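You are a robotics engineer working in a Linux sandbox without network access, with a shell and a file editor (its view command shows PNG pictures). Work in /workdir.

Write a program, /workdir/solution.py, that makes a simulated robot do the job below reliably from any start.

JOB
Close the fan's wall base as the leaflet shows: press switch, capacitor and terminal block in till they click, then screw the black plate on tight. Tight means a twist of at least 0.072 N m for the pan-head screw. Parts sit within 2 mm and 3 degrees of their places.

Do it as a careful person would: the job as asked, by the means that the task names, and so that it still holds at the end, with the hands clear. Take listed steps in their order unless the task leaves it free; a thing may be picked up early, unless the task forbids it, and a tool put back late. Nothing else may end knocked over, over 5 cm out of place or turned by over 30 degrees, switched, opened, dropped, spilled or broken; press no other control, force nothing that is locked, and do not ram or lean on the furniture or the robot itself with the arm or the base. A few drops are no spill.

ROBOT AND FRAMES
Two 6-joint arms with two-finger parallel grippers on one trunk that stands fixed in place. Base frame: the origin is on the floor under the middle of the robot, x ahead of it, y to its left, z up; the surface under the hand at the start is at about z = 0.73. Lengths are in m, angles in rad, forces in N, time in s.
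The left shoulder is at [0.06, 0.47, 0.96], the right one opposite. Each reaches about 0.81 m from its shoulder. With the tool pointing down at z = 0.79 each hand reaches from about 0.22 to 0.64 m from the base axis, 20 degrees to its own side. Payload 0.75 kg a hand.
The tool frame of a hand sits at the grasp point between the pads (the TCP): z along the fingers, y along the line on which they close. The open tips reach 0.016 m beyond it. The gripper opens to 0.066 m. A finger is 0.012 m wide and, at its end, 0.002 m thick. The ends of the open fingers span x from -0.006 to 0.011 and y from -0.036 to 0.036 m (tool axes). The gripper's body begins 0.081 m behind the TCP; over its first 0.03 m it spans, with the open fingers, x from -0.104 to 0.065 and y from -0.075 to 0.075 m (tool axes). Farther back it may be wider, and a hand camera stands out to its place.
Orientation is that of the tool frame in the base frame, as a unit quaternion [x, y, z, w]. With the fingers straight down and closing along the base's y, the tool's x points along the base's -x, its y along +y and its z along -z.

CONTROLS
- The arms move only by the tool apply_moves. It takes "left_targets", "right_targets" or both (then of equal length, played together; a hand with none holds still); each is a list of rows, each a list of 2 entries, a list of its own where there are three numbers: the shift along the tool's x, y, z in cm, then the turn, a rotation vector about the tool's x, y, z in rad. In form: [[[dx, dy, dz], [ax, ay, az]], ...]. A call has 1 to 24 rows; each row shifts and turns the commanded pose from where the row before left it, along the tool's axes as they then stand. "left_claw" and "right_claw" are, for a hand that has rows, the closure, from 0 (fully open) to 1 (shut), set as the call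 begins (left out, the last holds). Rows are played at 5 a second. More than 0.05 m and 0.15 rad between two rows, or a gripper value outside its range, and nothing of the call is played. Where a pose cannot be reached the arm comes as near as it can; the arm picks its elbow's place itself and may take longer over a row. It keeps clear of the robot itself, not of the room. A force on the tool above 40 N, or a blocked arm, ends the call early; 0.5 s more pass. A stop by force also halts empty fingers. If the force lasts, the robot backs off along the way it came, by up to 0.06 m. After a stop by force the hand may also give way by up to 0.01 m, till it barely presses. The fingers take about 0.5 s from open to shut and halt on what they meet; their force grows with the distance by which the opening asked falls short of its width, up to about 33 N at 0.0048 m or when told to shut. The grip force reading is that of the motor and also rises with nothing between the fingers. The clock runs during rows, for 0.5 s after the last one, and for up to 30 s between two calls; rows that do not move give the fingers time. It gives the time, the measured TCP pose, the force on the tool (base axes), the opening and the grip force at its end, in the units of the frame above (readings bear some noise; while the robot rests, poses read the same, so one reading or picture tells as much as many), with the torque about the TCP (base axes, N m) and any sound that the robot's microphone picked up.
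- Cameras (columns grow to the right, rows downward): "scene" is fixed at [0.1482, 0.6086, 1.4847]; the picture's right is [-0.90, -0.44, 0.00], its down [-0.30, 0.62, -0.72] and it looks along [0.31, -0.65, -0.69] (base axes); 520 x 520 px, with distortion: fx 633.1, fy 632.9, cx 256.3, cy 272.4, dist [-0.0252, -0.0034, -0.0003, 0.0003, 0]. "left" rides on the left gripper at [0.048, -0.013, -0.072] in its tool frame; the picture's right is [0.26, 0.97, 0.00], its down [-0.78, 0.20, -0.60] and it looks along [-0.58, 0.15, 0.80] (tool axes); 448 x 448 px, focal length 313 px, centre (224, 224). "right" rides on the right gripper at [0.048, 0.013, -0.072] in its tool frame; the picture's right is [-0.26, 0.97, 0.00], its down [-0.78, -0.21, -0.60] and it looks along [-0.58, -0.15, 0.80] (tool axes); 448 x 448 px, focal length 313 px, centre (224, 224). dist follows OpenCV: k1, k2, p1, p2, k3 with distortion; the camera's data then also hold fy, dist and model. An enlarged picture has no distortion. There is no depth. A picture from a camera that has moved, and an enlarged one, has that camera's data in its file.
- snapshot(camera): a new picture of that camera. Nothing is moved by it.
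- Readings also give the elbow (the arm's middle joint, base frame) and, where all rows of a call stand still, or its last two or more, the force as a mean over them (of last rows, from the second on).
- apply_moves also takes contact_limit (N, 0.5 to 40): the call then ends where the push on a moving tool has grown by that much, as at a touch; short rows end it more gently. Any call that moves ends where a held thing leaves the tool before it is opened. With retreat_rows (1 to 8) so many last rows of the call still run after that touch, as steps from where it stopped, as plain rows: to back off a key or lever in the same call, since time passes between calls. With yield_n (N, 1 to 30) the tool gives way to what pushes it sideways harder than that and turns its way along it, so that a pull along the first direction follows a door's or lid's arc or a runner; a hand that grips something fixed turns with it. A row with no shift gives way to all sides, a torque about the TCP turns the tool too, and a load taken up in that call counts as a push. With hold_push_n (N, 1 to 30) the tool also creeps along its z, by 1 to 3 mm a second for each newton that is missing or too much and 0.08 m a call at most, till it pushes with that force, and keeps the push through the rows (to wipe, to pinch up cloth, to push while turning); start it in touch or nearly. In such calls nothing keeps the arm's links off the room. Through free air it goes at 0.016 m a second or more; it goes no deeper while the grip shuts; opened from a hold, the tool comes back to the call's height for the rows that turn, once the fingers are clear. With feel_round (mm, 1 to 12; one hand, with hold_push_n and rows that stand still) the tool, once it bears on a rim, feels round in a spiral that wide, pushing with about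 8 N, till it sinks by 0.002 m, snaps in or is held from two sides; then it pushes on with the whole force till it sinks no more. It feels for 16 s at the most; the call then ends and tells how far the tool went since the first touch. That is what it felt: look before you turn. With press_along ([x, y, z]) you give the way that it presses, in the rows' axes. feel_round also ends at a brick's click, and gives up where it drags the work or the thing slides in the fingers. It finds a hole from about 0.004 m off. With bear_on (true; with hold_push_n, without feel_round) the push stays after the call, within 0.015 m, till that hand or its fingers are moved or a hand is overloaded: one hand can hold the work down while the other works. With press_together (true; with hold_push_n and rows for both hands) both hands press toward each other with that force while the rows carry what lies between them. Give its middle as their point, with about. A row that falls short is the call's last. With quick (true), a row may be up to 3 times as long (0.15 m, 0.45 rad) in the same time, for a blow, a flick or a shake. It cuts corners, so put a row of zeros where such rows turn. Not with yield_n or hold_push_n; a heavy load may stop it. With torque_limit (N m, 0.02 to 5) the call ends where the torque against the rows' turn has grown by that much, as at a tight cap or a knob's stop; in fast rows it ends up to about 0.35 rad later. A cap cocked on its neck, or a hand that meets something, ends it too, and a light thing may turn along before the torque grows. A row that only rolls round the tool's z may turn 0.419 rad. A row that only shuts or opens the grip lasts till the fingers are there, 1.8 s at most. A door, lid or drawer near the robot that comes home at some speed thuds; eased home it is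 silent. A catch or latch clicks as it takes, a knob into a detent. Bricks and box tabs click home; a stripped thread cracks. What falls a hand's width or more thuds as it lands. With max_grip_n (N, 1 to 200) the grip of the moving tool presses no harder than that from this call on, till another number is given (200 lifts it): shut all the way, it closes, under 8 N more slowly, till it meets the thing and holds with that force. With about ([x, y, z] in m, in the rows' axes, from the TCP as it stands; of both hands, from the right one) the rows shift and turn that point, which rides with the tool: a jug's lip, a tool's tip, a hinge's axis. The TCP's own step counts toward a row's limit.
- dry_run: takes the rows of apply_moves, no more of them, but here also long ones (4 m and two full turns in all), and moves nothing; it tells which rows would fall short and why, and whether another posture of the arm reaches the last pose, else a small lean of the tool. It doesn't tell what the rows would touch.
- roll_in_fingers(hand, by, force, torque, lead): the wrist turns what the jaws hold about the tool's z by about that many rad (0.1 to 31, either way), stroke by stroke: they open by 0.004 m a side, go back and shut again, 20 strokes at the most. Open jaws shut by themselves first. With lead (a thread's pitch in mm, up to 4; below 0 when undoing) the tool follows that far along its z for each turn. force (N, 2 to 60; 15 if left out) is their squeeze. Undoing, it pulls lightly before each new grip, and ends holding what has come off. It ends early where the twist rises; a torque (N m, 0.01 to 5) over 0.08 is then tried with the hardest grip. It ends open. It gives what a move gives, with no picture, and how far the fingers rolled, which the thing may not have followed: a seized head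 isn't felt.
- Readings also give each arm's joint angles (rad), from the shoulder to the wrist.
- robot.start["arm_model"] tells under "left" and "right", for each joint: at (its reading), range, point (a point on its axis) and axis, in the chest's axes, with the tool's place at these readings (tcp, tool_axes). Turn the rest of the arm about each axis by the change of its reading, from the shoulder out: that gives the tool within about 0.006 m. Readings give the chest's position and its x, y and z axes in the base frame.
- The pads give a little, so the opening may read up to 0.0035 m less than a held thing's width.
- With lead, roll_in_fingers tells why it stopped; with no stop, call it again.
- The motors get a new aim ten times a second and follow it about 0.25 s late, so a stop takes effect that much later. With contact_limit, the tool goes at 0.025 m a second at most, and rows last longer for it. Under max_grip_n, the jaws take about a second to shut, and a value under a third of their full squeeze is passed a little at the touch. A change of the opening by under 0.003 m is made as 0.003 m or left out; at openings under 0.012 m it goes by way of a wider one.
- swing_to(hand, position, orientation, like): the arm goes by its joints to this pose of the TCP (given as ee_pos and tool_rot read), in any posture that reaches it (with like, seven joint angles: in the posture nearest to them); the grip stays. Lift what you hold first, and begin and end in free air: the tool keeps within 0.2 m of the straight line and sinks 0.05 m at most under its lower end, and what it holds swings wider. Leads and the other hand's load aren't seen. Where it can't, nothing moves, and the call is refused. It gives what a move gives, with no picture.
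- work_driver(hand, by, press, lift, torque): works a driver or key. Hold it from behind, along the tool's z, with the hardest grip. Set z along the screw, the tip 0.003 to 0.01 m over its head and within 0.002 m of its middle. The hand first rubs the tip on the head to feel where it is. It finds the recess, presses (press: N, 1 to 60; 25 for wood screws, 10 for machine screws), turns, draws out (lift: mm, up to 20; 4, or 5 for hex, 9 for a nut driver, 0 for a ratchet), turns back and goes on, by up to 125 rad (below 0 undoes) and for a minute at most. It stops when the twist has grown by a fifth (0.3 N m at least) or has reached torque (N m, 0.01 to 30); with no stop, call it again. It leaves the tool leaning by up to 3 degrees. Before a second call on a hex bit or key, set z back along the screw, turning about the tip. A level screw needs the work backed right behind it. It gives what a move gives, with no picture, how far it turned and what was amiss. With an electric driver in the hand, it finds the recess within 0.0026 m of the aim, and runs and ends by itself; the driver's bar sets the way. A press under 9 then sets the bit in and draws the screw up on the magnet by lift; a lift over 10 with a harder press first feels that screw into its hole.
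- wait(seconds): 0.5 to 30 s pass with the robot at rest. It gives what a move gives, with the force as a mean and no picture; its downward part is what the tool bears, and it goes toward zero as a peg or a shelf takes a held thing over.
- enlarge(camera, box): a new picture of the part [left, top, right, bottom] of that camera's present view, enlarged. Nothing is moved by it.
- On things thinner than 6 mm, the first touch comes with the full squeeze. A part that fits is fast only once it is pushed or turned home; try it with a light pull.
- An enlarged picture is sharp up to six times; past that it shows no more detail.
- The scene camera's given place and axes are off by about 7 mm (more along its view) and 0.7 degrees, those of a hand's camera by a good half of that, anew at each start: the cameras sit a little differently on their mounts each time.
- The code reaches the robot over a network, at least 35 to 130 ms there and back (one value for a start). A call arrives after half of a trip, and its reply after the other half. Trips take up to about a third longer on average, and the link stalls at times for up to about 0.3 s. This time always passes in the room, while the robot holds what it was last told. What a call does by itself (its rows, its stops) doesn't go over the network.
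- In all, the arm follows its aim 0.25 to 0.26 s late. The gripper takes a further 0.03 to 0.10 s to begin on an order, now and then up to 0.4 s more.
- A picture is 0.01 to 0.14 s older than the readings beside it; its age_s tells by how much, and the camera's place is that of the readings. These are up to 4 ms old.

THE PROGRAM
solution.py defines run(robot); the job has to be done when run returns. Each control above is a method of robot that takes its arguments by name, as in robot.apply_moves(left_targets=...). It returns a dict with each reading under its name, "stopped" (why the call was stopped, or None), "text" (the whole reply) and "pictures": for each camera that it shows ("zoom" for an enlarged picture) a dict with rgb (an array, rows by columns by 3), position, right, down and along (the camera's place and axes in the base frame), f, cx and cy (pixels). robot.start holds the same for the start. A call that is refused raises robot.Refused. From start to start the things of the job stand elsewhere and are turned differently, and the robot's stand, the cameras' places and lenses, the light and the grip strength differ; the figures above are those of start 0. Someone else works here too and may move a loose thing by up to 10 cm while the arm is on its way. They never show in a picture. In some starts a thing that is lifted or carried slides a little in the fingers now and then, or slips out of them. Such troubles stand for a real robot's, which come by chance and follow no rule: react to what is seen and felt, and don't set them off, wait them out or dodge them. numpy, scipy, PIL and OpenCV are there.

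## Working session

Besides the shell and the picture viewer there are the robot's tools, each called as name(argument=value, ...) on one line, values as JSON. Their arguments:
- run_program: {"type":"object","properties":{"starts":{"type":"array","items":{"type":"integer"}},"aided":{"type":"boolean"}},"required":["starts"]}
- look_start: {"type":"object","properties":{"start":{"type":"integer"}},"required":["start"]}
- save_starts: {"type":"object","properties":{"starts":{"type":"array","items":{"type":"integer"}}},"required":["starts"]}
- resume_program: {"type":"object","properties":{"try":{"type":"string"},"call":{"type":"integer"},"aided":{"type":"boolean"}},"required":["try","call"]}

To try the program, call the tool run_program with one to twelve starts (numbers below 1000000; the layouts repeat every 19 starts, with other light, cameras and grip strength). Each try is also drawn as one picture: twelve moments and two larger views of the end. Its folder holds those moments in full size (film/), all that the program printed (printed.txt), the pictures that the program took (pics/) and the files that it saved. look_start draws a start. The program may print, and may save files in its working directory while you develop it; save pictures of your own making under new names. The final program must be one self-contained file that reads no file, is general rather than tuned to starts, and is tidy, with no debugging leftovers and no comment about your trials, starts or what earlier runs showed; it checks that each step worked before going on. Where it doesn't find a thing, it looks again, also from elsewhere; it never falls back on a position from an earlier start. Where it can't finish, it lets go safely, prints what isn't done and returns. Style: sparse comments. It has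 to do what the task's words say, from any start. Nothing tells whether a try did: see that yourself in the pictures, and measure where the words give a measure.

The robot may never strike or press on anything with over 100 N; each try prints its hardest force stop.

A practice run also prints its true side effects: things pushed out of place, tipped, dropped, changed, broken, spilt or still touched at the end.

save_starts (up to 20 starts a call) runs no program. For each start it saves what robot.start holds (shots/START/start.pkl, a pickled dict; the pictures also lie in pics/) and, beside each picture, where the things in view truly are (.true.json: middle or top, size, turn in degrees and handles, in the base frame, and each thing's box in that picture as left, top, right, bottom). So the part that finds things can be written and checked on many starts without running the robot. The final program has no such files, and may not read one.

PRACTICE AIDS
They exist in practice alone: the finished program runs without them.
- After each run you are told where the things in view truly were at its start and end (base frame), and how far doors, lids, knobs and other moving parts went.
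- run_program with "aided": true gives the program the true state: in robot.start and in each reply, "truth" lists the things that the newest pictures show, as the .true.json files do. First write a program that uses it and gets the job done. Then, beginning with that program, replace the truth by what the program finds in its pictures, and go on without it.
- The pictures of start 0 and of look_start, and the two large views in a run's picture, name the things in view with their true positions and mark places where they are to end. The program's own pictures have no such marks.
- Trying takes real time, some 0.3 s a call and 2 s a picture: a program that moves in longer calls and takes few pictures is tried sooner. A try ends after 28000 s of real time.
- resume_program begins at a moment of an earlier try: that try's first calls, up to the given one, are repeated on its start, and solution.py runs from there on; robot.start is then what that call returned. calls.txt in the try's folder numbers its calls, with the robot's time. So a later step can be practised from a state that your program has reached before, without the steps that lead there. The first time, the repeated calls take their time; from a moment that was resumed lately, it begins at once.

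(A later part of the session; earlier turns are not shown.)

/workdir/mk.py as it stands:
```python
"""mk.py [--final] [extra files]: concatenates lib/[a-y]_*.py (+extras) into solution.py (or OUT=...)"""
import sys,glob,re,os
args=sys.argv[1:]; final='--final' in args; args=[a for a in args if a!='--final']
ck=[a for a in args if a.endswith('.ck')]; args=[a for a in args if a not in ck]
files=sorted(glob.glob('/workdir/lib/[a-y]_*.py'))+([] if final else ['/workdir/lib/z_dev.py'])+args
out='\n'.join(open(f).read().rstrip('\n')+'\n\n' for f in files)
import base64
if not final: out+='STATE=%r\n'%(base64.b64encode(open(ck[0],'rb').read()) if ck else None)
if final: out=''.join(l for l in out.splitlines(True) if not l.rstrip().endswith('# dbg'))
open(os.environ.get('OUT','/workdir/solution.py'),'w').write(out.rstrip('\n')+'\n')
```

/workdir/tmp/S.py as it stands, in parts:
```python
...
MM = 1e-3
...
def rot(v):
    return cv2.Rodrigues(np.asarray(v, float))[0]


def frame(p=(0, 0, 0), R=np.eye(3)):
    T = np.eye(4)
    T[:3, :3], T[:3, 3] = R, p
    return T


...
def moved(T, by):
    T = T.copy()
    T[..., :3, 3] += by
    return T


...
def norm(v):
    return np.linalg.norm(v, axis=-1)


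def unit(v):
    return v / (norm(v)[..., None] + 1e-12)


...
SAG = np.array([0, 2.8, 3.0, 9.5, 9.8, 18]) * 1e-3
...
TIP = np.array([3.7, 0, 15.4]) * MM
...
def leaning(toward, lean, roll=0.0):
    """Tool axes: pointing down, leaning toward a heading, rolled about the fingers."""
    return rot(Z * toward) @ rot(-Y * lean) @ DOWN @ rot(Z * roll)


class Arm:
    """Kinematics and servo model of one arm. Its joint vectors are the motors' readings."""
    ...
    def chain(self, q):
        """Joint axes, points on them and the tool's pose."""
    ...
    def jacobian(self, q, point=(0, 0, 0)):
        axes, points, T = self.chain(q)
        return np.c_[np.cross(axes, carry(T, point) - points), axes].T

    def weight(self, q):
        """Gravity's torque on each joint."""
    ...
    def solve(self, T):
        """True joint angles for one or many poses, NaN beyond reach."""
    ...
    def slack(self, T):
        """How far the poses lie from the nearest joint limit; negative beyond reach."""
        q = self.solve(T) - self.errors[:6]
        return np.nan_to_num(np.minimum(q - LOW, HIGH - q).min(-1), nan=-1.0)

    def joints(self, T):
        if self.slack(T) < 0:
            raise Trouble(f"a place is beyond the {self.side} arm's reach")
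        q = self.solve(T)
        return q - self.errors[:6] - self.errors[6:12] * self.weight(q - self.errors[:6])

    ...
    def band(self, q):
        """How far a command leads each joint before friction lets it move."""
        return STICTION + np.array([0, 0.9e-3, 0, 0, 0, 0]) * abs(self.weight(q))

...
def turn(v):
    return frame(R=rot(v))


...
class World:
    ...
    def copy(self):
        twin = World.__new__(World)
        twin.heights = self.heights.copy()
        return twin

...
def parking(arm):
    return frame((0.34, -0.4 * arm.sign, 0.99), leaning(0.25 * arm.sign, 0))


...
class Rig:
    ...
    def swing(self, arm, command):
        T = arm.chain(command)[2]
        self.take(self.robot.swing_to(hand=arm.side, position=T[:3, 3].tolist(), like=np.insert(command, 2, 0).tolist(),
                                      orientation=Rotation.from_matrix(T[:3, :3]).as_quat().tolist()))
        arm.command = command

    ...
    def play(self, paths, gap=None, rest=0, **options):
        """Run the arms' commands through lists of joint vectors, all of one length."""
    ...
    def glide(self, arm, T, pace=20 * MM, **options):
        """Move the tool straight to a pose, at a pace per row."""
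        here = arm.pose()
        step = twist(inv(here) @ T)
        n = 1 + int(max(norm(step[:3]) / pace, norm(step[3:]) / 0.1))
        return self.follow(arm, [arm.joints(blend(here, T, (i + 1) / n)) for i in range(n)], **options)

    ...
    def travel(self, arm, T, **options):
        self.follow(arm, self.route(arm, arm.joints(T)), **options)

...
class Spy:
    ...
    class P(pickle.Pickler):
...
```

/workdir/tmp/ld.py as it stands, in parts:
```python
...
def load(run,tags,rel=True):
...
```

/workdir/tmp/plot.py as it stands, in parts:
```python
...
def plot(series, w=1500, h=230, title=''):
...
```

```bash
cd /workdir && ls -t tmp | head -20 && tail -n +1 tmp/t43.py tmp/plot.py && tail -60 solution.py | cut -c1-220
```

```text
t43.py
t42.py
out.png
t41.py
t40.py
plot.py
S.py
x40.py
e1.py
full.py
edit1.py
t29.py
t28.py
t27.py
x9.py
x7.py
x8.py
x6.py
x5.py
dv.py
==> tmp/t43.py <==
from S import *
st=pickle.load(open('/workdir/shots/4/start.pkl','rb')); arm=Arm('left',st)
np.set_printoptions(precision=1,suppress=True,formatter={'float':lambda x:'%6.2f'%x})
A=pickle.load(open('/workdir/runs/037_start%s/servo.pkl'%sys.argv[1],'rb')); D=[d for d in A if d['k']==int(sys.argv[2])]
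for a,b in list(zip(D,D[1:]))[:int(sys.argv[3])]:
    print(b['kind'][0],'%4.1f'%(b['t']-a['t']),'by',b['by']*1000,'dpos',(np.array(b['pos'])-a['pos'])*1000,'draw',(np.delete(b['raw'],2)-np.delete(a['raw'],2))*1000,'dquat',(np.array(b['quat'])-a['quat'])*1000)
print(D[3]['pos'],D[3]['raw'],D[3]['quat'])

==> tmp/plot.py <==
import numpy as np, cv2
def plot(series, w=1500, h=230, title=''):
    im=np.full((h,w,3),255,np.uint8); xs=np.concatenate([s[0] for s in series]); ys=np.concatenate([s[1] for s in series])
    x0,x1,y0,y1=xs.min(),xs.max(),ys.min(),ys.max()
    f=lambda x,y:np.c_[40+(x-x0)/(x1-x0+1e-9)*(w-50),h-15-(y-y0)/(y1-y0+1e-9)*(h-35)].astype(np.int32)
    st=[s for s in (0.1,.2,.5,1,2,5,10,20,50,100) if (y1-y0)/s<9][0]
    for y in np.arange(np.ceil(y0/st)*st,y1,st):
        p=f(np.array([x0,x1]),np.array([y,y])); cv2.line(im,tuple(p[0]),tuple(p[1]),(225,225,225)); cv2.putText(im,'%g'%round(y,2),(0,p[0][1]+4),0,.35,(0,0,0))
    for s,c in zip(series,[(200,0,0),(0,0,220),(0,150,0),(0,150,200),(150,0,150)]):
        p=f(np.asarray(s[0]),np.asarray(s[1]))
        if len(s)<3: cv2.polylines(im,[p],False,c,1,cv2.LINE_AA)
        for a in p: cv2.circle(im,tuple(a),2,c,-1)
    cv2.putText(im,title,(50,12),0,.45,(0,0,0)); return im
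        def persistent_load(self, k):
            if k.startswith('class '): return globals()[k[6:]]
            return {'robot': robot, 'world': None, 'view': None, **{o.name: o for o in globals().values() if isinstance(o, Kind)}}[k]
    job = U(io.BytesIO(base64.b64decode(STATE))).load()
    for shot, *_ in job.rig.sightings: shot.views = []
    job.bench.chart(); return job
def keep_view(view, tag, points=(), **more):
    KEPT.append(dict(tag=tag, views=[dict(rgb=np.clip(view.rgb + .5, 0, 255).astype(np.uint8), f=view.f, cx=view.centre[0] + .5, cy=view.centre[1] + .5, pose=view.pose)], points=points, white=1.0, call=SPY[0].n if SPY[0]
def screw_truth(pose):
    T = [t for t in SPY[0].truth or [] if t['name'] == 'pan-head screw' and norm(np.array(t['centre']) - pose[:3, 3]) < .025]
    return [(t['centre'][2], t['yaw'], t['tilt']) for t in T]
def near_truth(pose):
    T = [(norm(np.array(t['centre']) - pose[:3, 3]), t) for t in (SPY[0].truth if SPY[0] else None) or [] if any(k in t['name'] for k in ('head screw', 'switch', 'capac', 'terminal'))]
    if not T: return ''
    d, t = min(T, key=lambda a: a[0])
    return '<%s %.0fmm tilt %d>' % (t['name'].split()[-1], d / MM, t['tilt']) if d < .025 else '<nothing>'


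IMS=[]
def peek(rig,P,tag,r=0.02,move=None,arm=None,d=(0.17,0.21,0.25,0.3)):
    arm=arm or rig.right
    if move is not None:
        for dist in d:
            try: rig.look(arm,P,dist,side=move); break
            except Trouble: pass
    s=Shot(rig.robot,arm); v=s.zoom(P,r); keep(rig,s,tag)
    im=overlay(v,k=1); im=(255*(im/255.)**.7).astype(np.uint8); cv2.putText(im,tag,(5,20),0,.7,(255,0,0),2); IMS.append(im); return s
def truth(rig,near=None):
    for t in SPY[0].truth or []:
        if 'screw' in str(t.get('name')) and 'driver' not in str(t.get('name')): log('   truth',t)
def run(robot):
    LOGF[0]=open('out.txt','w'); robot=Spy(robot); job=restore(robot) if STATE else Job(robot)
    try: main(robot,job,job.rig)
    except Exception:
        import traceback; log(traceback.format_exc())
    finally:
        if IMS: sheet('sheet.png',IMS,3 if len(IMS)<10 else 4)
        pickle.dump(KEPT,open('log.pkl','wb')); log('end',robot.n,robot.time)


def main(robot, job, rig):
    rng = np.random.default_rng(1); arm = rig.left; D = []
    for a in rig.arms: rig.swing(a, a.joints(parking(a)))
    poses = [frame((0.43, -0.06, 0.86), leaning(-0.9, 0.7, 0)), frame((0.45, 0.3, 0.82), leaning(0.8, 0.6, 0)), frame((0.42, 0.1, 0.86), leaning(-0.8, 0.0, 1.0))]
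    for k, T in enumerate(poses):
        if arm.slack(T) < 0: T = T @ turn(Z * np.pi)
        rig.travel(arm, moved(T, Z * 0.04), gap=0.008); r = rig.glide(arm, T, pace=10 * MM, rest=1)
        def note(r, kind, by=0 * Z): D.append(dict(k=k, kind=kind, by=by, cmd=arm.command.copy(), q=arm.q.copy(), t=r['time'], pos=r['left_ee_pos'], f=r['left_contact_force'], m=r['left_ft_torque'], raw=r['left_joint ang
        note(r, 'start'); total = np.zeros(3)
        for i in range(4): note(rig.take(robot.wait(seconds=0.5 * 2 ** i)), 'wait')
        for run_ in range(16):
            d = unit(rng.normal(size=3) - total / 0.012); size = rng.choice([0.7, 1.5, 3]) * MM
            for j in range(rng.integers(3, 7)):
                total += d * size
                note(rig.shift(arm, d * size, 1, rest=1), 'shift', d * size)
            if run_ % 4 == 3:
                for s in (0.5, 2, 6): note(rig.take(robot.wait(seconds=s)), 'wait')
    pickle.dump(D, open('servo.pkl', 'wb'))

STATE=None
```

```bash
cd /workdir && OUT=tmp/S.py python mk.py && cd tmp && python t43.py 4 0 60 | cut -c1-150
```

```text
w  1.1 by [  0.00   0.00   0.00] dpos [  0.00   0.20  -0.30] draw [  0.00   0.00   0.00   0.00   0.00   0.00] dquat [  0.00   0.00   0.00   0.00]
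w  1.7 by [  0.00   0.00   0.00] dpos [  0.00   0.20  -0.40] draw [  0.00   1.00   0.00   0.00   0.00   0.00] dquat [  0.00   0.00   1.00  -1.00]
w  2.6 by [  0.00   0.00   0.00] dpos [  0.00   0.60  -0.60] draw [  0.00   0.00   0.00   0.00   0.00   0.00] dquat [ -1.00   1.00   0.00   0.00]
w  4.6 by [  0.00   0.00   0.00] dpos [  0.20   0.30  -0.90] draw [ -2.00   0.00   2.00   0.00  -1.00   0.00] dquat [  0.00   0.00   0.00   0.00]
s  1.0 by [  1.09   2.59   1.04] dpos [  0.00   1.80  -2.30] draw [ -2.00   0.00   7.00   1.00  -2.00   0.00] dquat [ -1.00   1.00   1.00  -2.00]
s  1.1 by [  1.09   2.59   1.04] dpos [  1.70   3.90  -3.00] draw [ -7.00   0.00   8.00   9.00  -4.00 -14.00] dquat [  1.00   1.00   1.00  -3.00]
s  1.0 by [  1.09   2.59   1.04] dpos [  0.80   2.80  -2.60] draw [ -3.00   0.00   7.00   7.00   0.00 -11.00] dquat [  1.00   1.00   2.00  -3.00]
s  1.0 by [  1.09   2.59   1.04] dpos [  0.60   3.10  -1.70] draw [ -6.00  -3.00  11.00   7.00  -5.00  -9.00] dquat [  0.00   1.00   0.00  -2.00]
s  1.1 by [  1.09   2.59   1.04] dpos [  1.30   2.40   0.50] draw [ -5.00  -5.00   8.00   7.00  -3.00  -8.00] dquat [  0.00   0.00   0.00   0.00]
s  1.0 by [  1.09   2.59   1.04] dpos [  1.50   2.50   2.00] draw [ -5.00  -7.00   6.00   9.00   0.00 -13.00] dquat [  0.00  -1.00   0.00   1.00]
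s  1.1 by [  0.18  -0.42  -0.53] dpos [  0.00   0.00   0.10] draw [  0.00   0.00   0.00   0.00   0.00   0.00] dquat [  0.00   0.00   0.00   0.00]
s  1.0 by [  0.18  -0.42  -0.53] dpos [  0.10   0.10   0.20] draw [  0.00   0.00   1.00   0.00   0.00   0.00] dquat [  0.00   0.00   0.00   0.00]
s  1.0 by [  0.18  -0.42  -0.53] dpos [  0.10   0.00   0.10] draw [  0.00  -2.00   0.00   0.00   0.00   0.00] dquat [  0.00   0.00   0.00   0.00]
s  1.0 by [  0.18  -0.42  -0.53] dpos [ -0.30  -0.10   0.30] draw [  0.00   0.00   0.00   0.00   0.00  -1.00] dquat [  0.00   0.00   0.00   0.00]
s  1.1 by [ -0.76  -2.72  -1.00] dpos [  1.30  -0.40   1.80] draw [  0.00   0.00  -5.00  -4.00   0.00   3.00] dquat [  0.00   0.00   0.00   3.00]
s  1.0 by [ -0.76  -2.72  -1.00] dpos [  1.40  -1.50   2.90] draw [  0.00   0.00  -7.00  -5.00   1.00   7.00] dquat [ -2.00  -1.00  -1.00   3.00]
s  1.1 by [ -0.76  -2.72  -1.00] dpos [ -0.90  -3.40   1.60] draw [  5.00   5.00 -12.00  -9.00   6.00  11.00] dquat [ -1.00   0.00   0.00   1.00]
s  1.0 by [ -0.76  -2.72  -1.00] dpos [ -0.60  -2.90  -1.20] draw [  5.00   7.00 -12.00  -5.00   3.00   7.00] dquat [  1.00   0.00  -1.00   0.00]
s  1.1 by [ -0.76  -2.72  -1.00] dpos [ -0.80  -2.90  -1.50] draw [  4.00   9.00 -11.00  -5.00   4.00   7.00] dquat [  0.00   0.00   0.00   0.00]
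s  1.0 by [ -0.64  -0.11  -0.26] dpos [ -0.40  -0.70   0.10] draw [  2.00   0.00   0.00  -4.00   0.00   5.00] dquat [  0.00   0.00   0.00   0.00]
s  1.1 by [ -0.64  -0.11  -0.26] dpos [  0.00  -0.10   0.10] draw [  0.00   1.00  -1.00   0.00   0.00   0.00] dquat [  0.00   0.00   0.00   0.00]
s  1.0 by [ -0.64  -0.11  -0.26] dpos [ -0.70  -0.60  -0.10] draw [  1.00   0.00   0.00  -1.00   0.00   5.00] dquat [  0.00   0.00   0.00   0.00]
s  1.1 by [ -0.64  -0.11  -0.26] dpos [ -1.20  -1.30   0.30] draw [  4.00   0.00   0.00  -7.00  -2.00   9.00] dquat [ -1.00  -1.00  -1.00   1.00]
w  1.1 by [  0.00   0.00   0.00] dpos [ -0.10   0.00  -0.20] draw [  0.00   0.00   0.00   0.00   0.00   0.00] dquat [  0.00   0.00   0.00   0.00]
w  2.6 by [  0.00   0.00   0.00] dpos [ -0.20   0.00  -0.40] draw [  0.00   0.00   1.00   0.00  -2.00   0.00] dquat [  0.00   0.00   0.00   0.00]
w  6.7 by [  0.00   0.00   0.00] dpos [ -0.60   0.00  -0.80] draw [  2.00   2.00   0.00   0.00   0.00   0.00] dquat [  1.00   0.00   0.00   0.00]
s  1.0 by [ -0.08  -0.60  -1.37] dpos [ -0.10   0.00  -0.10] draw [  0.00   0.00   0.00   0.00   0.00   0.00] dquat [  0.00   0.00   0.00   0.00]
s  1.0 by [ -0.08  -0.60  -1.37] dpos [  0.10   0.00   0.00] draw [  0.00   0.00   0.00  -2.00   0.00   2.00] dquat [  0.00   0.00   1.00   0.00]
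s  1.1 by [ -0.08  -0.60  -1.37] dpos [ -0.10   0.40  -3.30] draw [  0.00   5.00   0.00   0.00   0.00   0.00] dquat [  0.00   1.00   1.00  -3.00]
s  1.0 by [ -0.08  -0.60  -1.37] dpos [  0.20  -0.50  -1.70] draw [  0.00   4.00  -3.00   0.00  -2.00   0.00] dquat [  0.00   0.00   0.00   0.00]
s  1.0 by [ -0.01  -0.02   0.70] dpos [  0.10  -0.30   0.20] draw [  0.00   0.00   0.00  -2.00   0.00   1.00] dquat [  0.00   0.00   0.00   1.00]
s  1.1 by [ -0.01  -0.02   0.70] dpos [  0.00  -0.20   0.10] draw [  0.00   2.00   0.00   0.00   0.00   0.00] dquat [  0.00   0.00   0.00   0.00]
s  1.0 by [ -0.01  -0.02   0.70] dpos [ -0.10   0.00   0.20] draw [  0.00   0.00  -2.00   0.00   0.00   0.00] dquat [  0.00   0.00   0.00   0.00]
s  1.0 by [ -0.01  -0.02   0.70] dpos [ -0.20   0.20  -0.30] draw [  0.00   0.00   0.00   0.00   2.00   0.00] dquat [  1.00   0.00   0.00  -1.00]
s  1.0 by [ -0.01  -0.02   0.70] dpos [  0.00  -0.10   0.20] draw [  0.00   0.00   0.00   0.00   0.00   0.00] dquat [ -1.00   0.00   0.00   0.00]
s  1.1 by [ -0.01  -0.02   0.70] dpos [ -0.10   0.00  -0.10] draw [  0.00   0.00  -2.00   2.00   2.00   0.00] dquat [  1.00   0.00   0.00   0.00]
s  1.0 by [ -2.57  -1.55   0.08] dpos [ -2.40  -1.70   0.30] draw [  7.00   0.00  -1.00  -9.00   5.00   9.00] dquat [  0.00   0.00   1.00  -1.00]
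s  1.1 by [ -2.57  -1.55   0.08] dpos [ -1.40  -1.10   0.10] draw [  3.00   0.00   0.00  -5.00   0.00  11.00] dquat [  0.00   1.00   0.00   0.00]
s  1.0 by [ -2.57  -1.55   0.08] dpos [ -2.10  -2.00   0.10] draw [  5.00   0.00  -2.00 -11.00   0.00  13.00] dquat [  0.00  -1.00   0.00   1.00]
s  1.0 by [ -2.57  -1.55   0.08] dpos [ -2.60  -1.60   0.20] draw [  6.00   0.00   0.00  -7.00   0.00   9.00] dquat [  0.00   0.00   0.00   0.00]
s  1.1 by [  0.56   0.53   1.29] dpos [  0.00   0.00   0.10] draw [  0.00   0.00   0.00   0.00   0.00   0.00] dquat [  0.00   0.00   0.00   0.00]
s  1.0 by [  0.56   0.53   1.29] dpos [ -0.20   0.10  -0.20] draw [  0.00   0.00   0.00   0.00   2.00   0.00] dquat [ -1.00   0.00   0.00   0.00]
s  1.0 by [  0.56   0.53   1.29] dpos [ -0.70   0.20  -0.30] draw [  0.00   0.00   0.00   6.00   5.00   0.00] dquat [  1.00   1.00   0.00  -3.00]
s  1.1 by [  0.56   0.53   1.29] dpos [ -0.20  -0.10   0.00] draw [  0.00   0.00   0.00   1.00   0.00  -3.00] dquat [  0.00   0.00   0.00   0.00]
s  1.0 by [  0.56   0.53   1.29] dpos [ -0.30   0.60  -0.30] draw [  0.00   0.00   0.00   2.00   5.00  -2.00] dquat [  0.00   1.00   1.00  -2.00]
w  1.1 by [  0.00   0.00   0.00] dpos [  0.10  -0.10   0.30] draw [  0.00   0.00   0.00   0.00   0.00   0.00] dquat [  0.00   0.00   0.00   1.00]
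w  2.7 by [  0.00   0.00   0.00] dpos [  0.30  -0.10   0.60] draw [  0.00  -2.00  -2.00   0.00   0.00   0.00] dquat [  0.00   0.00   0.00   0.00]
w  6.6 by [  0.00   0.00   0.00] dpos [  0.10  -0.40   1.40] draw [  0.00   0.00   0.00   0.00   0.00   0.00] dquat [ -1.00   0.00  -1.00   1.00]
s  1.0 by [  0.12   1.48   0.20] dpos [ -0.20  -0.10   0.00] draw [  0.00  -2.00   0.00   2.00  -1.00  -4.00] dquat [  1.00  -1.00   0.00   0.00]
s  1.1 by [  0.12   1.48   0.20] dpos [  0.50   2.10  -1.80] draw [ -4.00   0.00   7.00   3.00  -4.00  -5.00] dquat [  0.00   0.00   0.00  -1.00]
s  1.0 by [  0.12   1.48   0.20] dpos [ -0.60   1.00  -1.70] draw [  0.00  -2.00   7.00   0.00  -3.00   0.00] dquat [  1.00   1.00   1.00  -1.00]
s  1.0 by [  0.04  -1.49  -0.18] dpos [  0.10   0.10   0.10] draw [  0.00   0.00   0.00   2.00   0.00  -2.00] dquat [  0.00   0.00   0.00   0.00]
s  1.1 by [  0.04  -1.49  -0.18] dpos [ -0.50   0.70  -0.10] draw [  0.00   0.00   0.00   0.00   3.00   0.00] dquat [  0.00   0.00   1.00  -1.00]
s  1.0 by [  0.04  -1.49  -0.18] dpos [  0.50  -0.30   0.80] draw [  0.00   0.00  -2.00   0.00   2.00   0.00] dquat [  0.00   0.00  -1.00   0.00]
s  1.0 by [  0.04  -1.49  -0.18] dpos [  1.70  -1.90   3.60] draw [  0.00   0.00 -10.00  -3.00   5.00   2.00] dquat [  0.00  -1.00   1.00   3.00]
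s  1.3 by [  0.04  -1.49  -0.18] dpos [  0.80  -1.10   2.30] draw [  0.00   0.00  -7.00  -2.00   4.00   2.00] dquat [ -1.00   0.00  -2.00   1.00]
s  1.0 by [ -1.33   0.18  -0.67] dpos [ -0.20  -0.40   0.60] draw [  2.00   0.00  -2.00  -4.00   0.00   3.00] dquat [ -1.00   0.00   1.00   2.00]
s  1.1 by [ -1.33   0.18  -0.67] dpos [  0.20  -0.80   0.40] draw [  0.00   0.00   0.00  -1.00  -4.00   4.00] dquat [  0.00  -1.00  -1.00   1.00]
s  1.0 by [ -1.33   0.18  -0.67] dpos [ -1.40  -0.30  -1.20] draw [  3.00   0.00   7.00  -7.00  -7.00   7.00] dquat [  0.00   0.00   0.00   0.00]
s  1.1 by [ -1.33   0.18  -0.67] dpos [ -0.60   0.50  -1.00] draw [  0.00  -1.00   4.00  -2.00  -2.00   3.00] dquat [  0.00   0.00   0.00   0.00]
[0.4302, -0.0589, 0.8579] [0.976, 0.745, 0.0, 1.269, -0.113, 0.436, 0.161] [0.408, 0.847, -0.148, 0.307]
```

```bash
cd /workdir && grep -h "=== DONE\|=== FAILED" runs/036_start4/out.txt | cut -c1-70; grep -h "=== STEP" runs/036_start4/out.txt | cut -c1-90
cat > tmp/x41.py <<'EOF'
def main(robot, job, rig):
    arm = rig.left; D = []
    for a in rig.arms: rig.swing(a, a.joints(parking(a)))
    T = frame((0.43, -0.06, 0.86), leaning(-0.9, 0.7, 0))
    if arm.slack(T) < 0: T = T @ turn(Z * np.pi)
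    rig.travel(arm, moved(T, Z * 0.04), gap=0.008); r = rig.glide(arm, T, pace=10 * MM, rest=1)
    def note(r, kind): D.append(dict(kind=kind, cmd=arm.command.copy(), q=arm.q.copy(), t=r['time'], pos=r['left_ee_pos'], f=r['left_contact_force'], m=r['left_ft_torque']))
    e6 = np.eye(6)[5]
    for dither in (0, 0.026, 0.06):
        way = np.array([1, 1, 1, 1, 1, 0.0])
        for sign, n in ((1, 1), (-1, 30), (1, 30)):
            for i in range(n):
                c = arm.command + sign * way * (0.03 if n == 1 else 0.001) * np.array([1, 1.3, 1.3, .7, .7, 0])
                note(rig.play({arm: [c + dither * e6, c]}), 'j%g' % dither)
    pickle.dump(D, open('servo.pkl', 'wb'))
EOF
python mk.py tmp/dv.py tmp/x41.py
```

```text
=== DONE 0 calibrating cpu 4 plate [453, -480, 748] y-105 t0; block [5
=== DONE 1 bringing the board near cpu 1 plate [382, -302, 748] y-108 
=== DONE 2 finding the parts cpu 23 plate [382, -302, 748] y-108 t0; b
=== DONE 3 pressing in the switch cpu 32 plate [381, -301, 748] y-108 
=== DONE 4 pressing in the capacitor cpu 2 plate [381, -301, 748] y-10
=== DONE 5 pressing in the terminal block cpu 21 plate [381, -300, 748
=== DONE 6 laying the plate on cpu 2 plate [409, 36, 796] y-94 t0; blo
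=== DONE 7 putting in screw 1 cpu 4 plate [409, 36, 796] y-94 t0; bloc
=== DONE 8 putting in screw 2 cpu 3 plate [409, 33, 796] y-93 t0; bloc
=== FAILED 9 putting in screw 3 cpu 62 plate [409, 34, 796] y-93 t0; b
=== STEP 0 calibrating call 0 time 0
=== STEP 1 bringing the board near call 49 time 107.8
=== STEP 2 finding the parts call 82 time 167.2
=== STEP 3 pressing in the switch call 185 time 314.2
=== STEP 4 pressing in the capacitor call 402 time 705.1
=== STEP 5 pressing in the terminal block call 454 time 803.4
=== STEP 6 laying the plate on call 604 time 1100.8
=== STEP 7 putting in screw 1 call 653 time 1202.3
=== STEP 8 putting in screw 2 call 711 time 1313.2
=== STEP 9 putting in screw 3 call 751 time 1387.2
```

run_program(starts=[4], aided=true)

```text
start 4: the program ran to its end; ended at 202 s after 187 calls; force stops 0; side effects: none; picture: runs/038_start4/film.png
truly, at the start (base frame, m): black hanger plate middle [0.453, -0.48, 0.748], turned -105.0 degrees; rotary switch block middle [0.535, 0.052, 0.761], turned -117.0 degrees; plug-in capacitor middle [0.549, 0.179, 0.746], turned -123.0 degrees; terminal block middle [0.469, 0.218, 0.747], turned -166.0 degrees; pan-head screw middle [0.407, 0.019, 0.742], turned -69.0 degrees; pan-head screw middle [0.356, -0.01, 0.733], turned -27.0 degrees; pan-head screw middle [0.552, 0.24, 0.742], turned 70.0 degrees; pan-head screw middle [0.521, 0.244, 0.742], turned -113.0 degrees; green screwdriver middle [0.401, 0.147, 0.754], turned -90.0 degrees; open base housing middle [0.463, -0.154, 0.769], turned -90.0 degrees; cradle board middle [0.463, -0.158, 0.749], turned -90.0 degrees; wall base leaflet middle [0.688, -0.142, 0.863], turned -87.0 degrees
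truly, at the end (base frame, m): black hanger plate middle [0.453, -0.48, 0.748], turned -105.0 degrees; rotary switch block middle [0.536, 0.052, 0.761], turned -119.0 degrees; plug-in capacitor middle [0.549, 0.179, 0.746], turned -123.0 degrees; terminal block middle [0.469, 0.218, 0.747], turned -166.0 degrees; pan-head screw middle [0.407, 0.018, 0.742], turned -69.0 degrees; pan-head screw middle [0.356, -0.01, 0.733], turned -27.0 degrees; pan-head screw middle [0.552, 0.24, 0.742], turned 70.0 degrees; pan-head screw middle [0.521, 0.243, 0.742], turned -113.0 degrees; open base housing middle [0.464, -0.156, 0.769], turned -90.0 degrees; cradle board middle [0.463, -0.158, 0.749], turned -90.0 degrees; green screwdriver middle [0.401, 0.147, 0.754], turned -90.0 degrees; wall base leaflet middle [0.688, -0.142, 0.863], turned -87.0 degrees; yellow t-shirt middle [0.68, -0.553, 0.765], its own corners (two of the hem, then the upper outer ends) [[0.76, -0.557, 0.732], [0.684, -0.576, 0.731], [0.663, -0.454, 0.731], [0.74, -0.626, 0.733]], the middle of its top edge [0.588, -0.5, 0.732], 17% lying open; blue shorts middle [0.702, 0.233, 0.763], its own corners (two of the hem, then the upper outer ends) [[0.754, 0.224, 0.731], [0.749, 0.341, 0.731], [0.641, 0.356, 0.733], [0.614, 0.206, 0.733]], the middle of its top edge [0.685, 0.311, 0.731], 18% lying open
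```

```bash
cd /workdir && cat > tmp/t44.py <<'EOF'
from S import *
from plot import plot
A=pickle.load(open('/workdir/runs/%s/servo.pkl'%sys.argv[1],'rb'))
ims=[]
for j in range(5):
    row=[]
    for kind in dict.fromkeys(d['kind'] for d in A):
        D=[d for d in A if d['kind']==kind]; c=np.array([d['cmd'][j] for d in D])*1000; q=np.array([d['q'][j] for d in D])*1000
        row.append(plot([(c-c[0],q-q[0])],500,220,'%s joint %d'%(kind,j+1)))
    ims.append(np.hstack(row))
row=[]
for kind in dict.fromkeys(d['kind'] for d in A):
    D=[d for d in A if d['kind']==kind]; P=np.diff(np.array([d['pos'] for d in D]),axis=0)*1000
    row.append(plot([(np.arange(len(P)),P[:,k]) for k in range(3)],500,220,kind+' dpos'))
ims.append(np.hstack(row))
cv2.imwrite('out.png',np.vstack(ims))
EOF
cd tmp && python t44.py 038_start4
```

```text
(no output)
```

View /workdir/tmp/out.png

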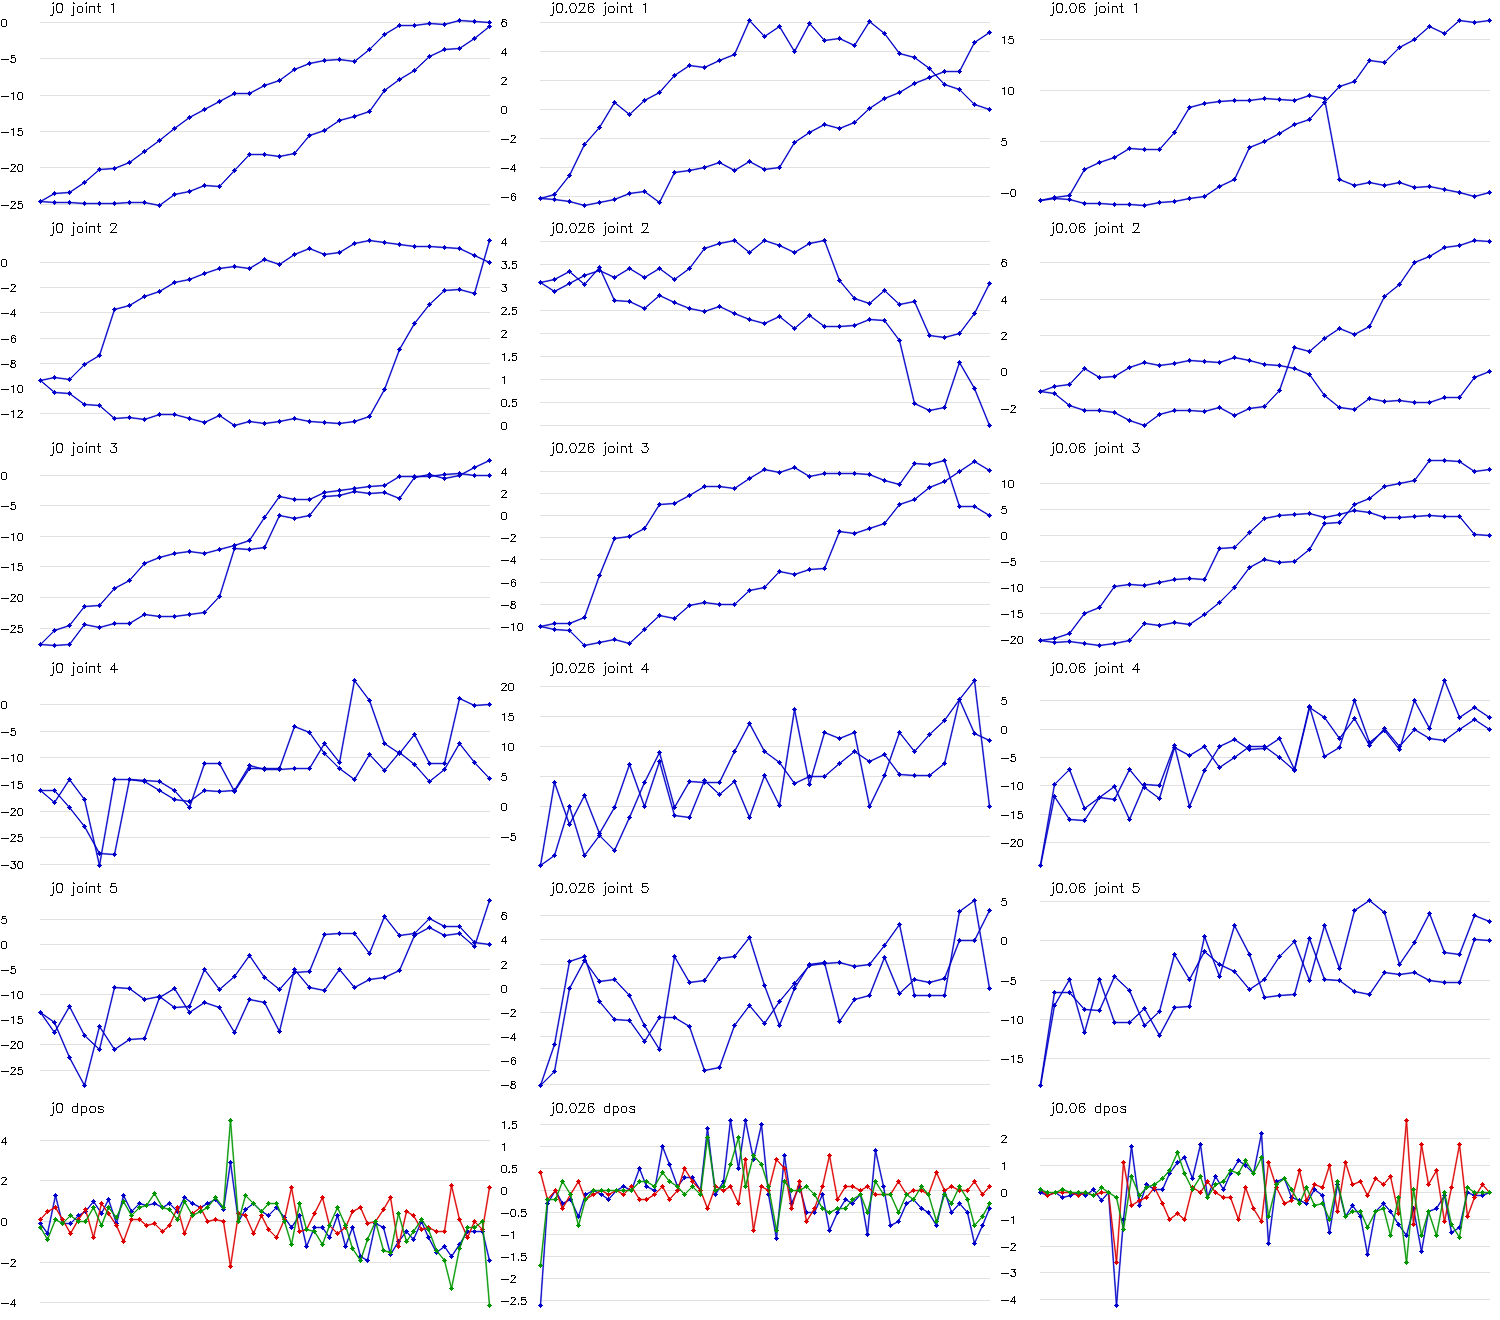

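```bash
cd /workdir/tmp && cat > t45.py <<'EOF'
from S import *
st=pickle.load(open('/workdir/shots/4/start.pkl','rb')); arm=Arm('left',st); arm.errors[:]=0
A=pickle.load(open('/workdir/runs/038_start4/servo.pkl','rb'))
def R_(R): return Rotation.from_matrix(R)
def ortho(M):
    u,_,v=np.linalg.svd(M); return u@v
def six(R,d,i,j):
    a=unit(np.round(R[:,i],d)); b=np.round(R[:,j],d); b=unit(b-a*(a@b)); M=np.zeros((3,3)); M[:,i]=a; M[:,j]=b; k=3-i-j; M[:,k]=np.cross(M[:,(k+1)%3],M[:,(k+2)%3]); return M
H={'none':lambda R:R,'quat2':lambda R:Rotation.from_quat(np.round(R_(R).as_quat(),2)).as_matrix(),
 'rv2':lambda R:rot(np.round(R_(R).as_rotvec(),2)),'mat2':lambda R:ortho(np.round(R,2))}
for s in ('xyz','ZYX','XYZ','ZYZ'):
    H['eul2'+s]=lambda R,s=s:Rotation.from_euler(s,np.round(R_(R).as_euler(s),2)).as_matrix()
    H['euldeg'+s]=lambda R,s=s:Rotation.from_euler(s,np.round(R_(R).as_euler(s,degrees=True)),degrees=True).as_matrix()
for i,j in ((0,1),(2,0),(2,1)): H['six%d%d'%(i,j)]=lambda R,i=i,j=j:six(R,2,i,j)
for name,h in H.items():
    out=[]
    for kind in dict.fromkeys(d['kind'] for d in A):
        D=[d for d in A if d['kind']==kind]; q=np.array([d['q'] for d in D]); aims=[]
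        for d in D:
            T=arm.chain(d['cmd'])[2]; T[:3,:3]=h(T[:3,:3]); aims.append(arm.solve(T))
        e=(q-np.array(aims))*1000; e-=e.mean(0); out.append(np.diff(e,axis=0).std(0))
    print('%-10s'%name,*out)
EOF
python t45.py
```

```text
none       [0.82 1.37 1.61 5.19 4.66 4.92] [1.16 1.4  1.45 6.5  2.89 7.95] [1.46 1.26 1.72 5.29 4.31 8.4 ]
quat2      [ 2.04  2.56  7.27 16.86 13.27 16.68] [ 2.64  2.24  6.35 18.4  10.33 18.03] [ 2.03  2.66  7.63 12.42 12.74 14.95]
rv2        [1.15 1.83 4.62 9.1  8.78 8.91] [ 1.6   2.07  5.12 11.28  8.59 12.93] [ 1.66  1.87  4.91  8.32  9.03 11.93]
mat2       [1.38 1.58 3.   8.9  6.34 9.35] [ 1.35  1.73  3.56  8.89  6.06 10.5 ] [ 1.71  1.64  3.91  8.1   6.74 10.51]
eul2xyz    [ 1.42  1.87  5.25 10.35 10.47 11.41] [ 1.37  2.02  4.87  8.8   8.68 10.63] [1.57 2.01 5.42 6.14 9.96 9.81]
euldegxyz  [ 2.08  2.23  7.05 17.54 12.06 19.8 ] [ 1.37  2.59  7.22  8.88 11.94 11.19] [ 1.58  2.58  7.18  6.57 12.87  9.54]
eul2ZYX    [ 1.42  1.87  5.25 10.35 10.47 11.41] [ 1.37  2.02  4.87  8.8   8.68 10.63] [1.57 2.01 5.42 6.14 9.96 9.81]
euldegZYX  [ 2.08  2.23  7.05 17.54 12.06 19.8 ] [ 1.37  2.59  7.22  8.88 11.94 11.19] [ 1.58  2.58  7.18  6.57 12.87  9.54]
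eul2XYZ    [ 1.99  1.87  4.18 13.76  8.24 13.64] [ 1.72  1.99  4.71 11.32  7.77 11.97] [ 2.31  1.84  4.57 12.89  8.24 14.75]
euldegXYZ  [ 2.36  2.42  7.01 17.48 12.1  17.69] [ 2.17  2.43  6.75 14.02 11.04 15.  ] [ 2.63  2.29  6.92 13.59 10.99 14.89]
eul2ZYZ    [1.1  1.99 4.81 7.44 7.72 9.38] [ 1.34  2.09  5.44  8.05  8.33 11.37] [ 1.53  1.93  5.18  6.38  9.08 10.95]
euldegZYZ  [ 1.27  2.33  7.3  10.2  12.65 13.44] [ 1.55  2.58  7.17  9.98 11.73 14.78] [ 1.7   2.6   7.25  8.1  13.01 13.23]
six01      [1.18 1.71 4.01 8.13 7.68 7.86] [ 1.26  1.91  4.64  8.43  7.92 10.19] [1.58 1.91 5.13 6.29 8.43 9.16]
six20      [ 1.9   1.71  3.44 12.69  6.97 12.85] [ 1.77  2.06  4.98 12.01  8.21 13.23] [ 2.23  1.81  4.54 12.7   7.99 14.1 ]
six21      [ 1.9   1.71  3.44 12.69  6.97 14.13] [ 1.77  2.06  4.98 12.01  8.21 13.41] [ 2.23  1.81  4.54 12.7   7.99 14.67]
```

```bash
cd /workdir/tmp && cat > t46.py <<'EOF'
from S import *
from plot import plot
st=pickle.load(open('/workdir/shots/4/start.pkl','rb')); arm=Arm('left',st); arm.errors[:]=0
A=pickle.load(open('/workdir/runs/038_start4/servo.pkl','rb'))
ims=[]
for kind in list(dict.fromkeys(d['kind'] for d in A))[:2]:
    D=[d for d in A if d['kind']==kind]; q=np.array([d['q'] for d in D]); c=np.array([d['cmd'] for d in D]); n=np.arange(len(D))
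    e=(q-c)*1000
    ims.append(plot([(n,e[:,k]-e[:,k].mean()) for k in (3,4,5)],1400,300,kind+' q-cmd j4 blue j5 red j6 green'))
    ims.append(plot([(n,e[:,k]-e[:,k].mean()) for k in (0,1,2)],1400,300,kind+' q-cmd j1 blue j2 red j3 green'))
cv2.imwrite('out.png',np.vstack(ims))
print(np.diff([d['t'] for d in A])[:130:4])
EOF
python t46.py
```

```text
[1.  1.  1.  1.1 1.1 1.1 1.  1.1 1.  1.1 1.  1.1 1.1 1.  1.  1.2 1.  1.  1.1 1.1 1.1 1.1 1.  1.1 1.  1.1 1.1 1.  1.1 1.  1.  1.  1.1]
```

View /workdir/tmp/out.png

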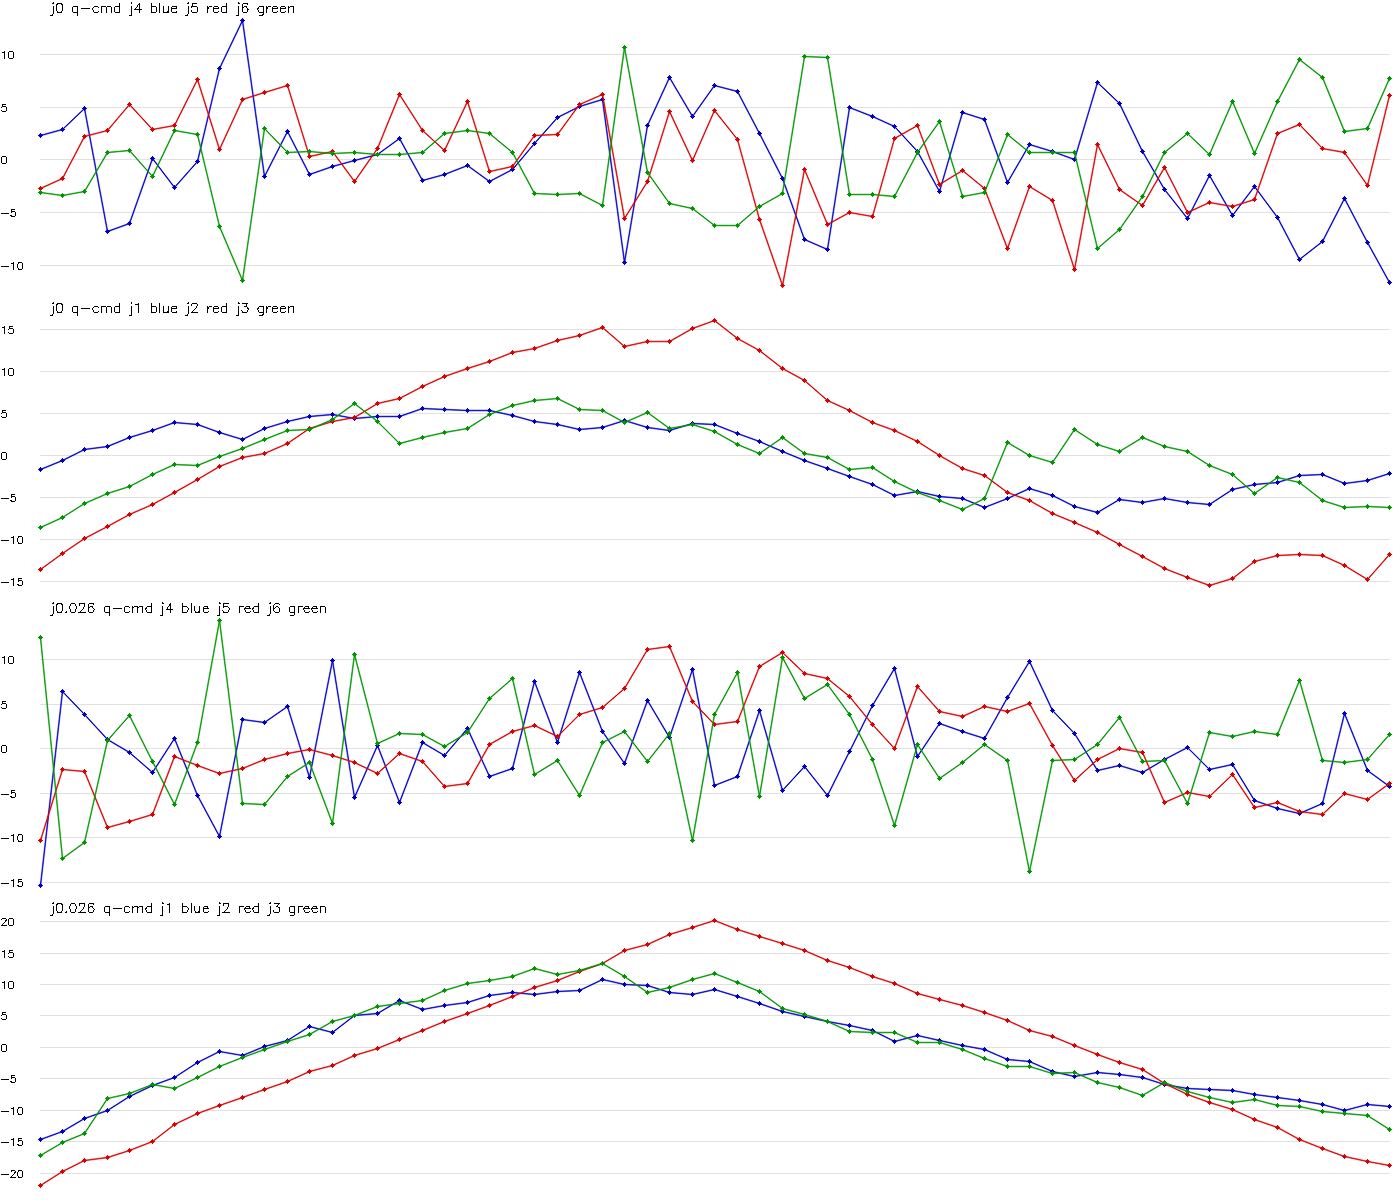

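```bash
cd /workdir/tmp && cat > t47.py <<'EOF'
from S import *
st=pickle.load(open('/workdir/shots/4/start.pkl','rb')); arm=Arm('left',st); arm.errors[:]=0
A=pickle.load(open('/workdir/runs/038_start4/servo.pkl','rb'))[:61]
Rm=Rotation.from_matrix
def ortho(M):
    u,_,v=np.linalg.svd(M); return u@v
H={'quat2':lambda R:Rotation.from_quat(np.round(Rm(R).as_quat(),2)).as_matrix(),
 'rv2':lambda R:Rotation.from_rotvec(np.round(Rm(R).as_rotvec(),2)).as_matrix(),'mat2':lambda R:ortho(np.round(R,2))}
for s in ('xyz','XYZ','ZYZ','zxy','yxz'):
    H['eul2'+s]=lambda R,s=s:Rotation.from_euler(s,np.round(Rm(R).as_euler(s),2)).as_matrix()
    H['euldeg'+s]=lambda R,s=s:Rotation.from_euler(s,np.round(Rm(R).as_euler(s,degrees=True)),degrees=True).as_matrix()
T0=np.array([arm.chain(d['cmd'])[2] for d in A]); q=np.array([d['q'] for d in A])
offs=np.array(list(itertools.product(np.arange(-9,10,2.)*1e-3,repeat=3))); O=Rotation.from_rotvec(offs).as_matrix()
c=np.array([d['cmd'] for d in A]); m=np.diff(q-c,axis=0)[:,3:5]*[np.sin(.44),1]
for name,h in H.items():
    T=np.tile(T0,(len(O),1,1,1)); T[:,:,:3,:3]=h((T0[None,:,:3,:3]@O[:,None]).reshape(-1,3,3)).reshape(len(O),-1,3,3)
    p=np.diff(arm.solve(T)-c,axis=1)[...,3:5]*[np.sin(.44),1]
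    r=(p*m).sum((1,2))/np.sqrt((p*p).sum((1,2))*(m*m).sum()); print(name,round(r.max(),2),offs[r.argmax()]*1000)
EOF
python t47.py
```

```text
quat2 0.35 [ 3. -7. -3.]
rv2 0.18 [-9. -1.  5.]
mat2 0.27 [ 1.  9. -7.]
eul2xyz 0.38 [ 3. -9.  9.]
euldegxyz 0.3 [7. 5. 3.]
eul2XYZ 0.24 [ 3.  9. -9.]
euldegXYZ 0.37 [ 9. -5.  9.]
eul2ZYZ 0.34 [-5.  9.  3.]
euldegZYZ 0.29 [ 5.  5. -5.]
eul2zxy 0.35 [ 7. -5.  1.]
euldegzxy 0.29 [ 5.  1. -5.]
eul2yxz 0.42 [7. 9. 7.]
euldegyxz 0.3 [1. 5. 1.]
```

```bash
cd /workdir/tmp && cat > t48.py <<'EOF'
from S import *
from scipy.optimize import least_squares
def data(s):
    st=pickle.load(open('/workdir/shots/%d/start.pkl'%s,'rb')); arm=Arm('left',st); arm.errors[:]=0
    A=pickle.load(open('/workdir/runs/037_start%d/servo.pkl'%s,'rb'))
    return arm,[[d for d in A if d['k']==k] for k in range(3)]
def aims(arm,D,mode,tol):
    T=np.array([arm.chain(d['cmd'])[2] for d in D]); P=T[:,:3,3].copy(); cur=P[0].copy(); out=[cur.copy()]
    for a,b in zip(P,P[1:]):
        if mode=='tol':
            for s in (.5,1):
                p=a+(b-a)*s
                if norm(p-cur)>tol: cur=p
        elif mode=='tol1':
            if norm(b-cur)>tol: cur=b
        elif mode=='round': cur=np.round(b/tol)*tol
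        else: cur=b
        out.append(cur.copy())
    T[:,:3,3]=out; c=arm.solve(T)
    if mode=='joint': c=np.round(c/tol)*tol
    return c
def predict(c,q,dt,off,band,tau):
    l0=np.clip(c[:-1]+off-q[:-1],-band,band); l1=l0+np.diff(c,axis=0)
    fast=l1-np.clip(l1,-band,band); rest=np.clip(l1,-band,band)
    return fast+rest*(1-np.exp(-np.maximum(dt[:,None]-.4,0)/tau))+l0*.4/tau
for s in (4,11):
    arm,Ds=data(s)
    for mode,tol in (('none',0),('tol',.0005),('tol',.001),('tol',.0015),('tol1',.001),('round',.001),('joint',np.radians(.1)),('joint',2*np.pi/4096)):
        res=[];pars=[]
        for D in Ds:
            c=aims(arm,D,mode,tol)*1000; q=np.array([d['q'] for d in D])*1000; dt=np.diff([d['t'] for d in D])
            f=lambda x:(predict(c,q,dt,x[:6],x[6:12],np.exp(x[12:]))-np.diff(q,axis=0)).ravel()
            r=least_squares(f,np.r_[(q-c).mean(0),5,12,10,3,3,4,np.full(6,3)],loss='soft_l1'); e=f(r.x).reshape(-1,6)
            J=arm.jacobian(D[0]['q'],TIP)[:3]; res.append(np.sqrt(((e@J.T)**2).sum(1).mean())); pars.append((r.x,e.std(0),SAG*arm.weight(D[0]['q'])*1000,arm.band(D[0]['q'])*1000))
        print(s,mode,round(tol,4),np.array(res))
        if mode=='none':
            for x,e,sag,b in pars: print('    off',x[:6]-sag,'band',x[6:12],'model',b[1],'tau',np.exp(x[12:]).clip(0,999).round(),'err',e)
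EOF
python t48.py
```

```text
4 none 0 [0.68 0.62 0.75]
    off [ -1.86   0.84  -3.59   8.65   5.09 -10.51] band [ 4.18 15.04  8.72  1.1   2.24  3.56] model 15.620020901527308 tau [ 19.  44.  31. 999.  16.  51.] err [0.74 0.51 1.34 1.42 1.3  1.85]
    off [-0.19  4.27 -3.53  0.58  2.54 -3.47] band [ 4.22 11.04  8.97  2.58  1.49  5.3 ] model 13.525614458394893 tau [38. 49. 20. 10. 23. 25.] err [0.59 0.85 1.18 0.8  0.95 1.08]
    off [  0.08   6.6  -13.28   0.91   7.43  -3.11] band [ 4.56 13.13  8.61  4.45  1.08  4.16] model 15.105445455614785 tau [19. 35. 19.  5.  8. 43.] err [0.52 0.91 1.91 0.21 1.75 0.67]
4 tol 0.0005 [0.68 0.62 0.75]
4 tol 0.001 [0.69 0.68 0.8 ]
4 tol 0.0015 [0.87 0.88 0.83]
4 tol1 0.001 [0.7  0.65 0.77]
4 round 0.001 [0.88 0.77 0.84]
4 joint 0.0017 [0.76 0.65 0.77]
4 joint 0.0015 [0.72 0.66 0.77]
11 none 0 [0.74 0.64 0.67]
    off [-0.41 -1.21  0.96 -7.17 -1.55  5.05] band [ 5.63 14.71  8.3   1.65  1.37  4.25] model 15.607946987002911 tau [26. 36. 18. 16. 22. 42.] err [0.66 0.61 1.58 1.43 1.6  1.66]
    off [-1.19  1.74 -1.77 -3.03 -0.18  0.83] band [5.13 9.67 6.72 1.79 1.35 4.42] model 13.53906237645559 tau [ 52.  43.  13.  17.   7. 115.] err [0.62 0.87 1.46 0.86 1.04 1.23]
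    off [-3.54  2.68 -4.86  0.75  4.48 -4.8 ] band [ 6.47 13.13  8.76 -0.08  0.85  5.27] model 15.074516011455248 tau [38. 47. 12.  7. 10. 42.] err [0.52 0.92 1.71 0.26 1.71 0.58]
11 tol 0.0005 [0.74 0.64 0.67]
11 tol 0.001 [0.78 0.64 0.74]
11 tol 0.0015 [0.86 0.83 0.92]
11 tol1 0.001 [0.75 0.71 0.76]
11 round 0.001 [0.9  0.81 0.86]
11 joint 0.0017 [0.83 0.72 0.75]
11 joint 0.0015 [0.72 0.7  0.78]
```

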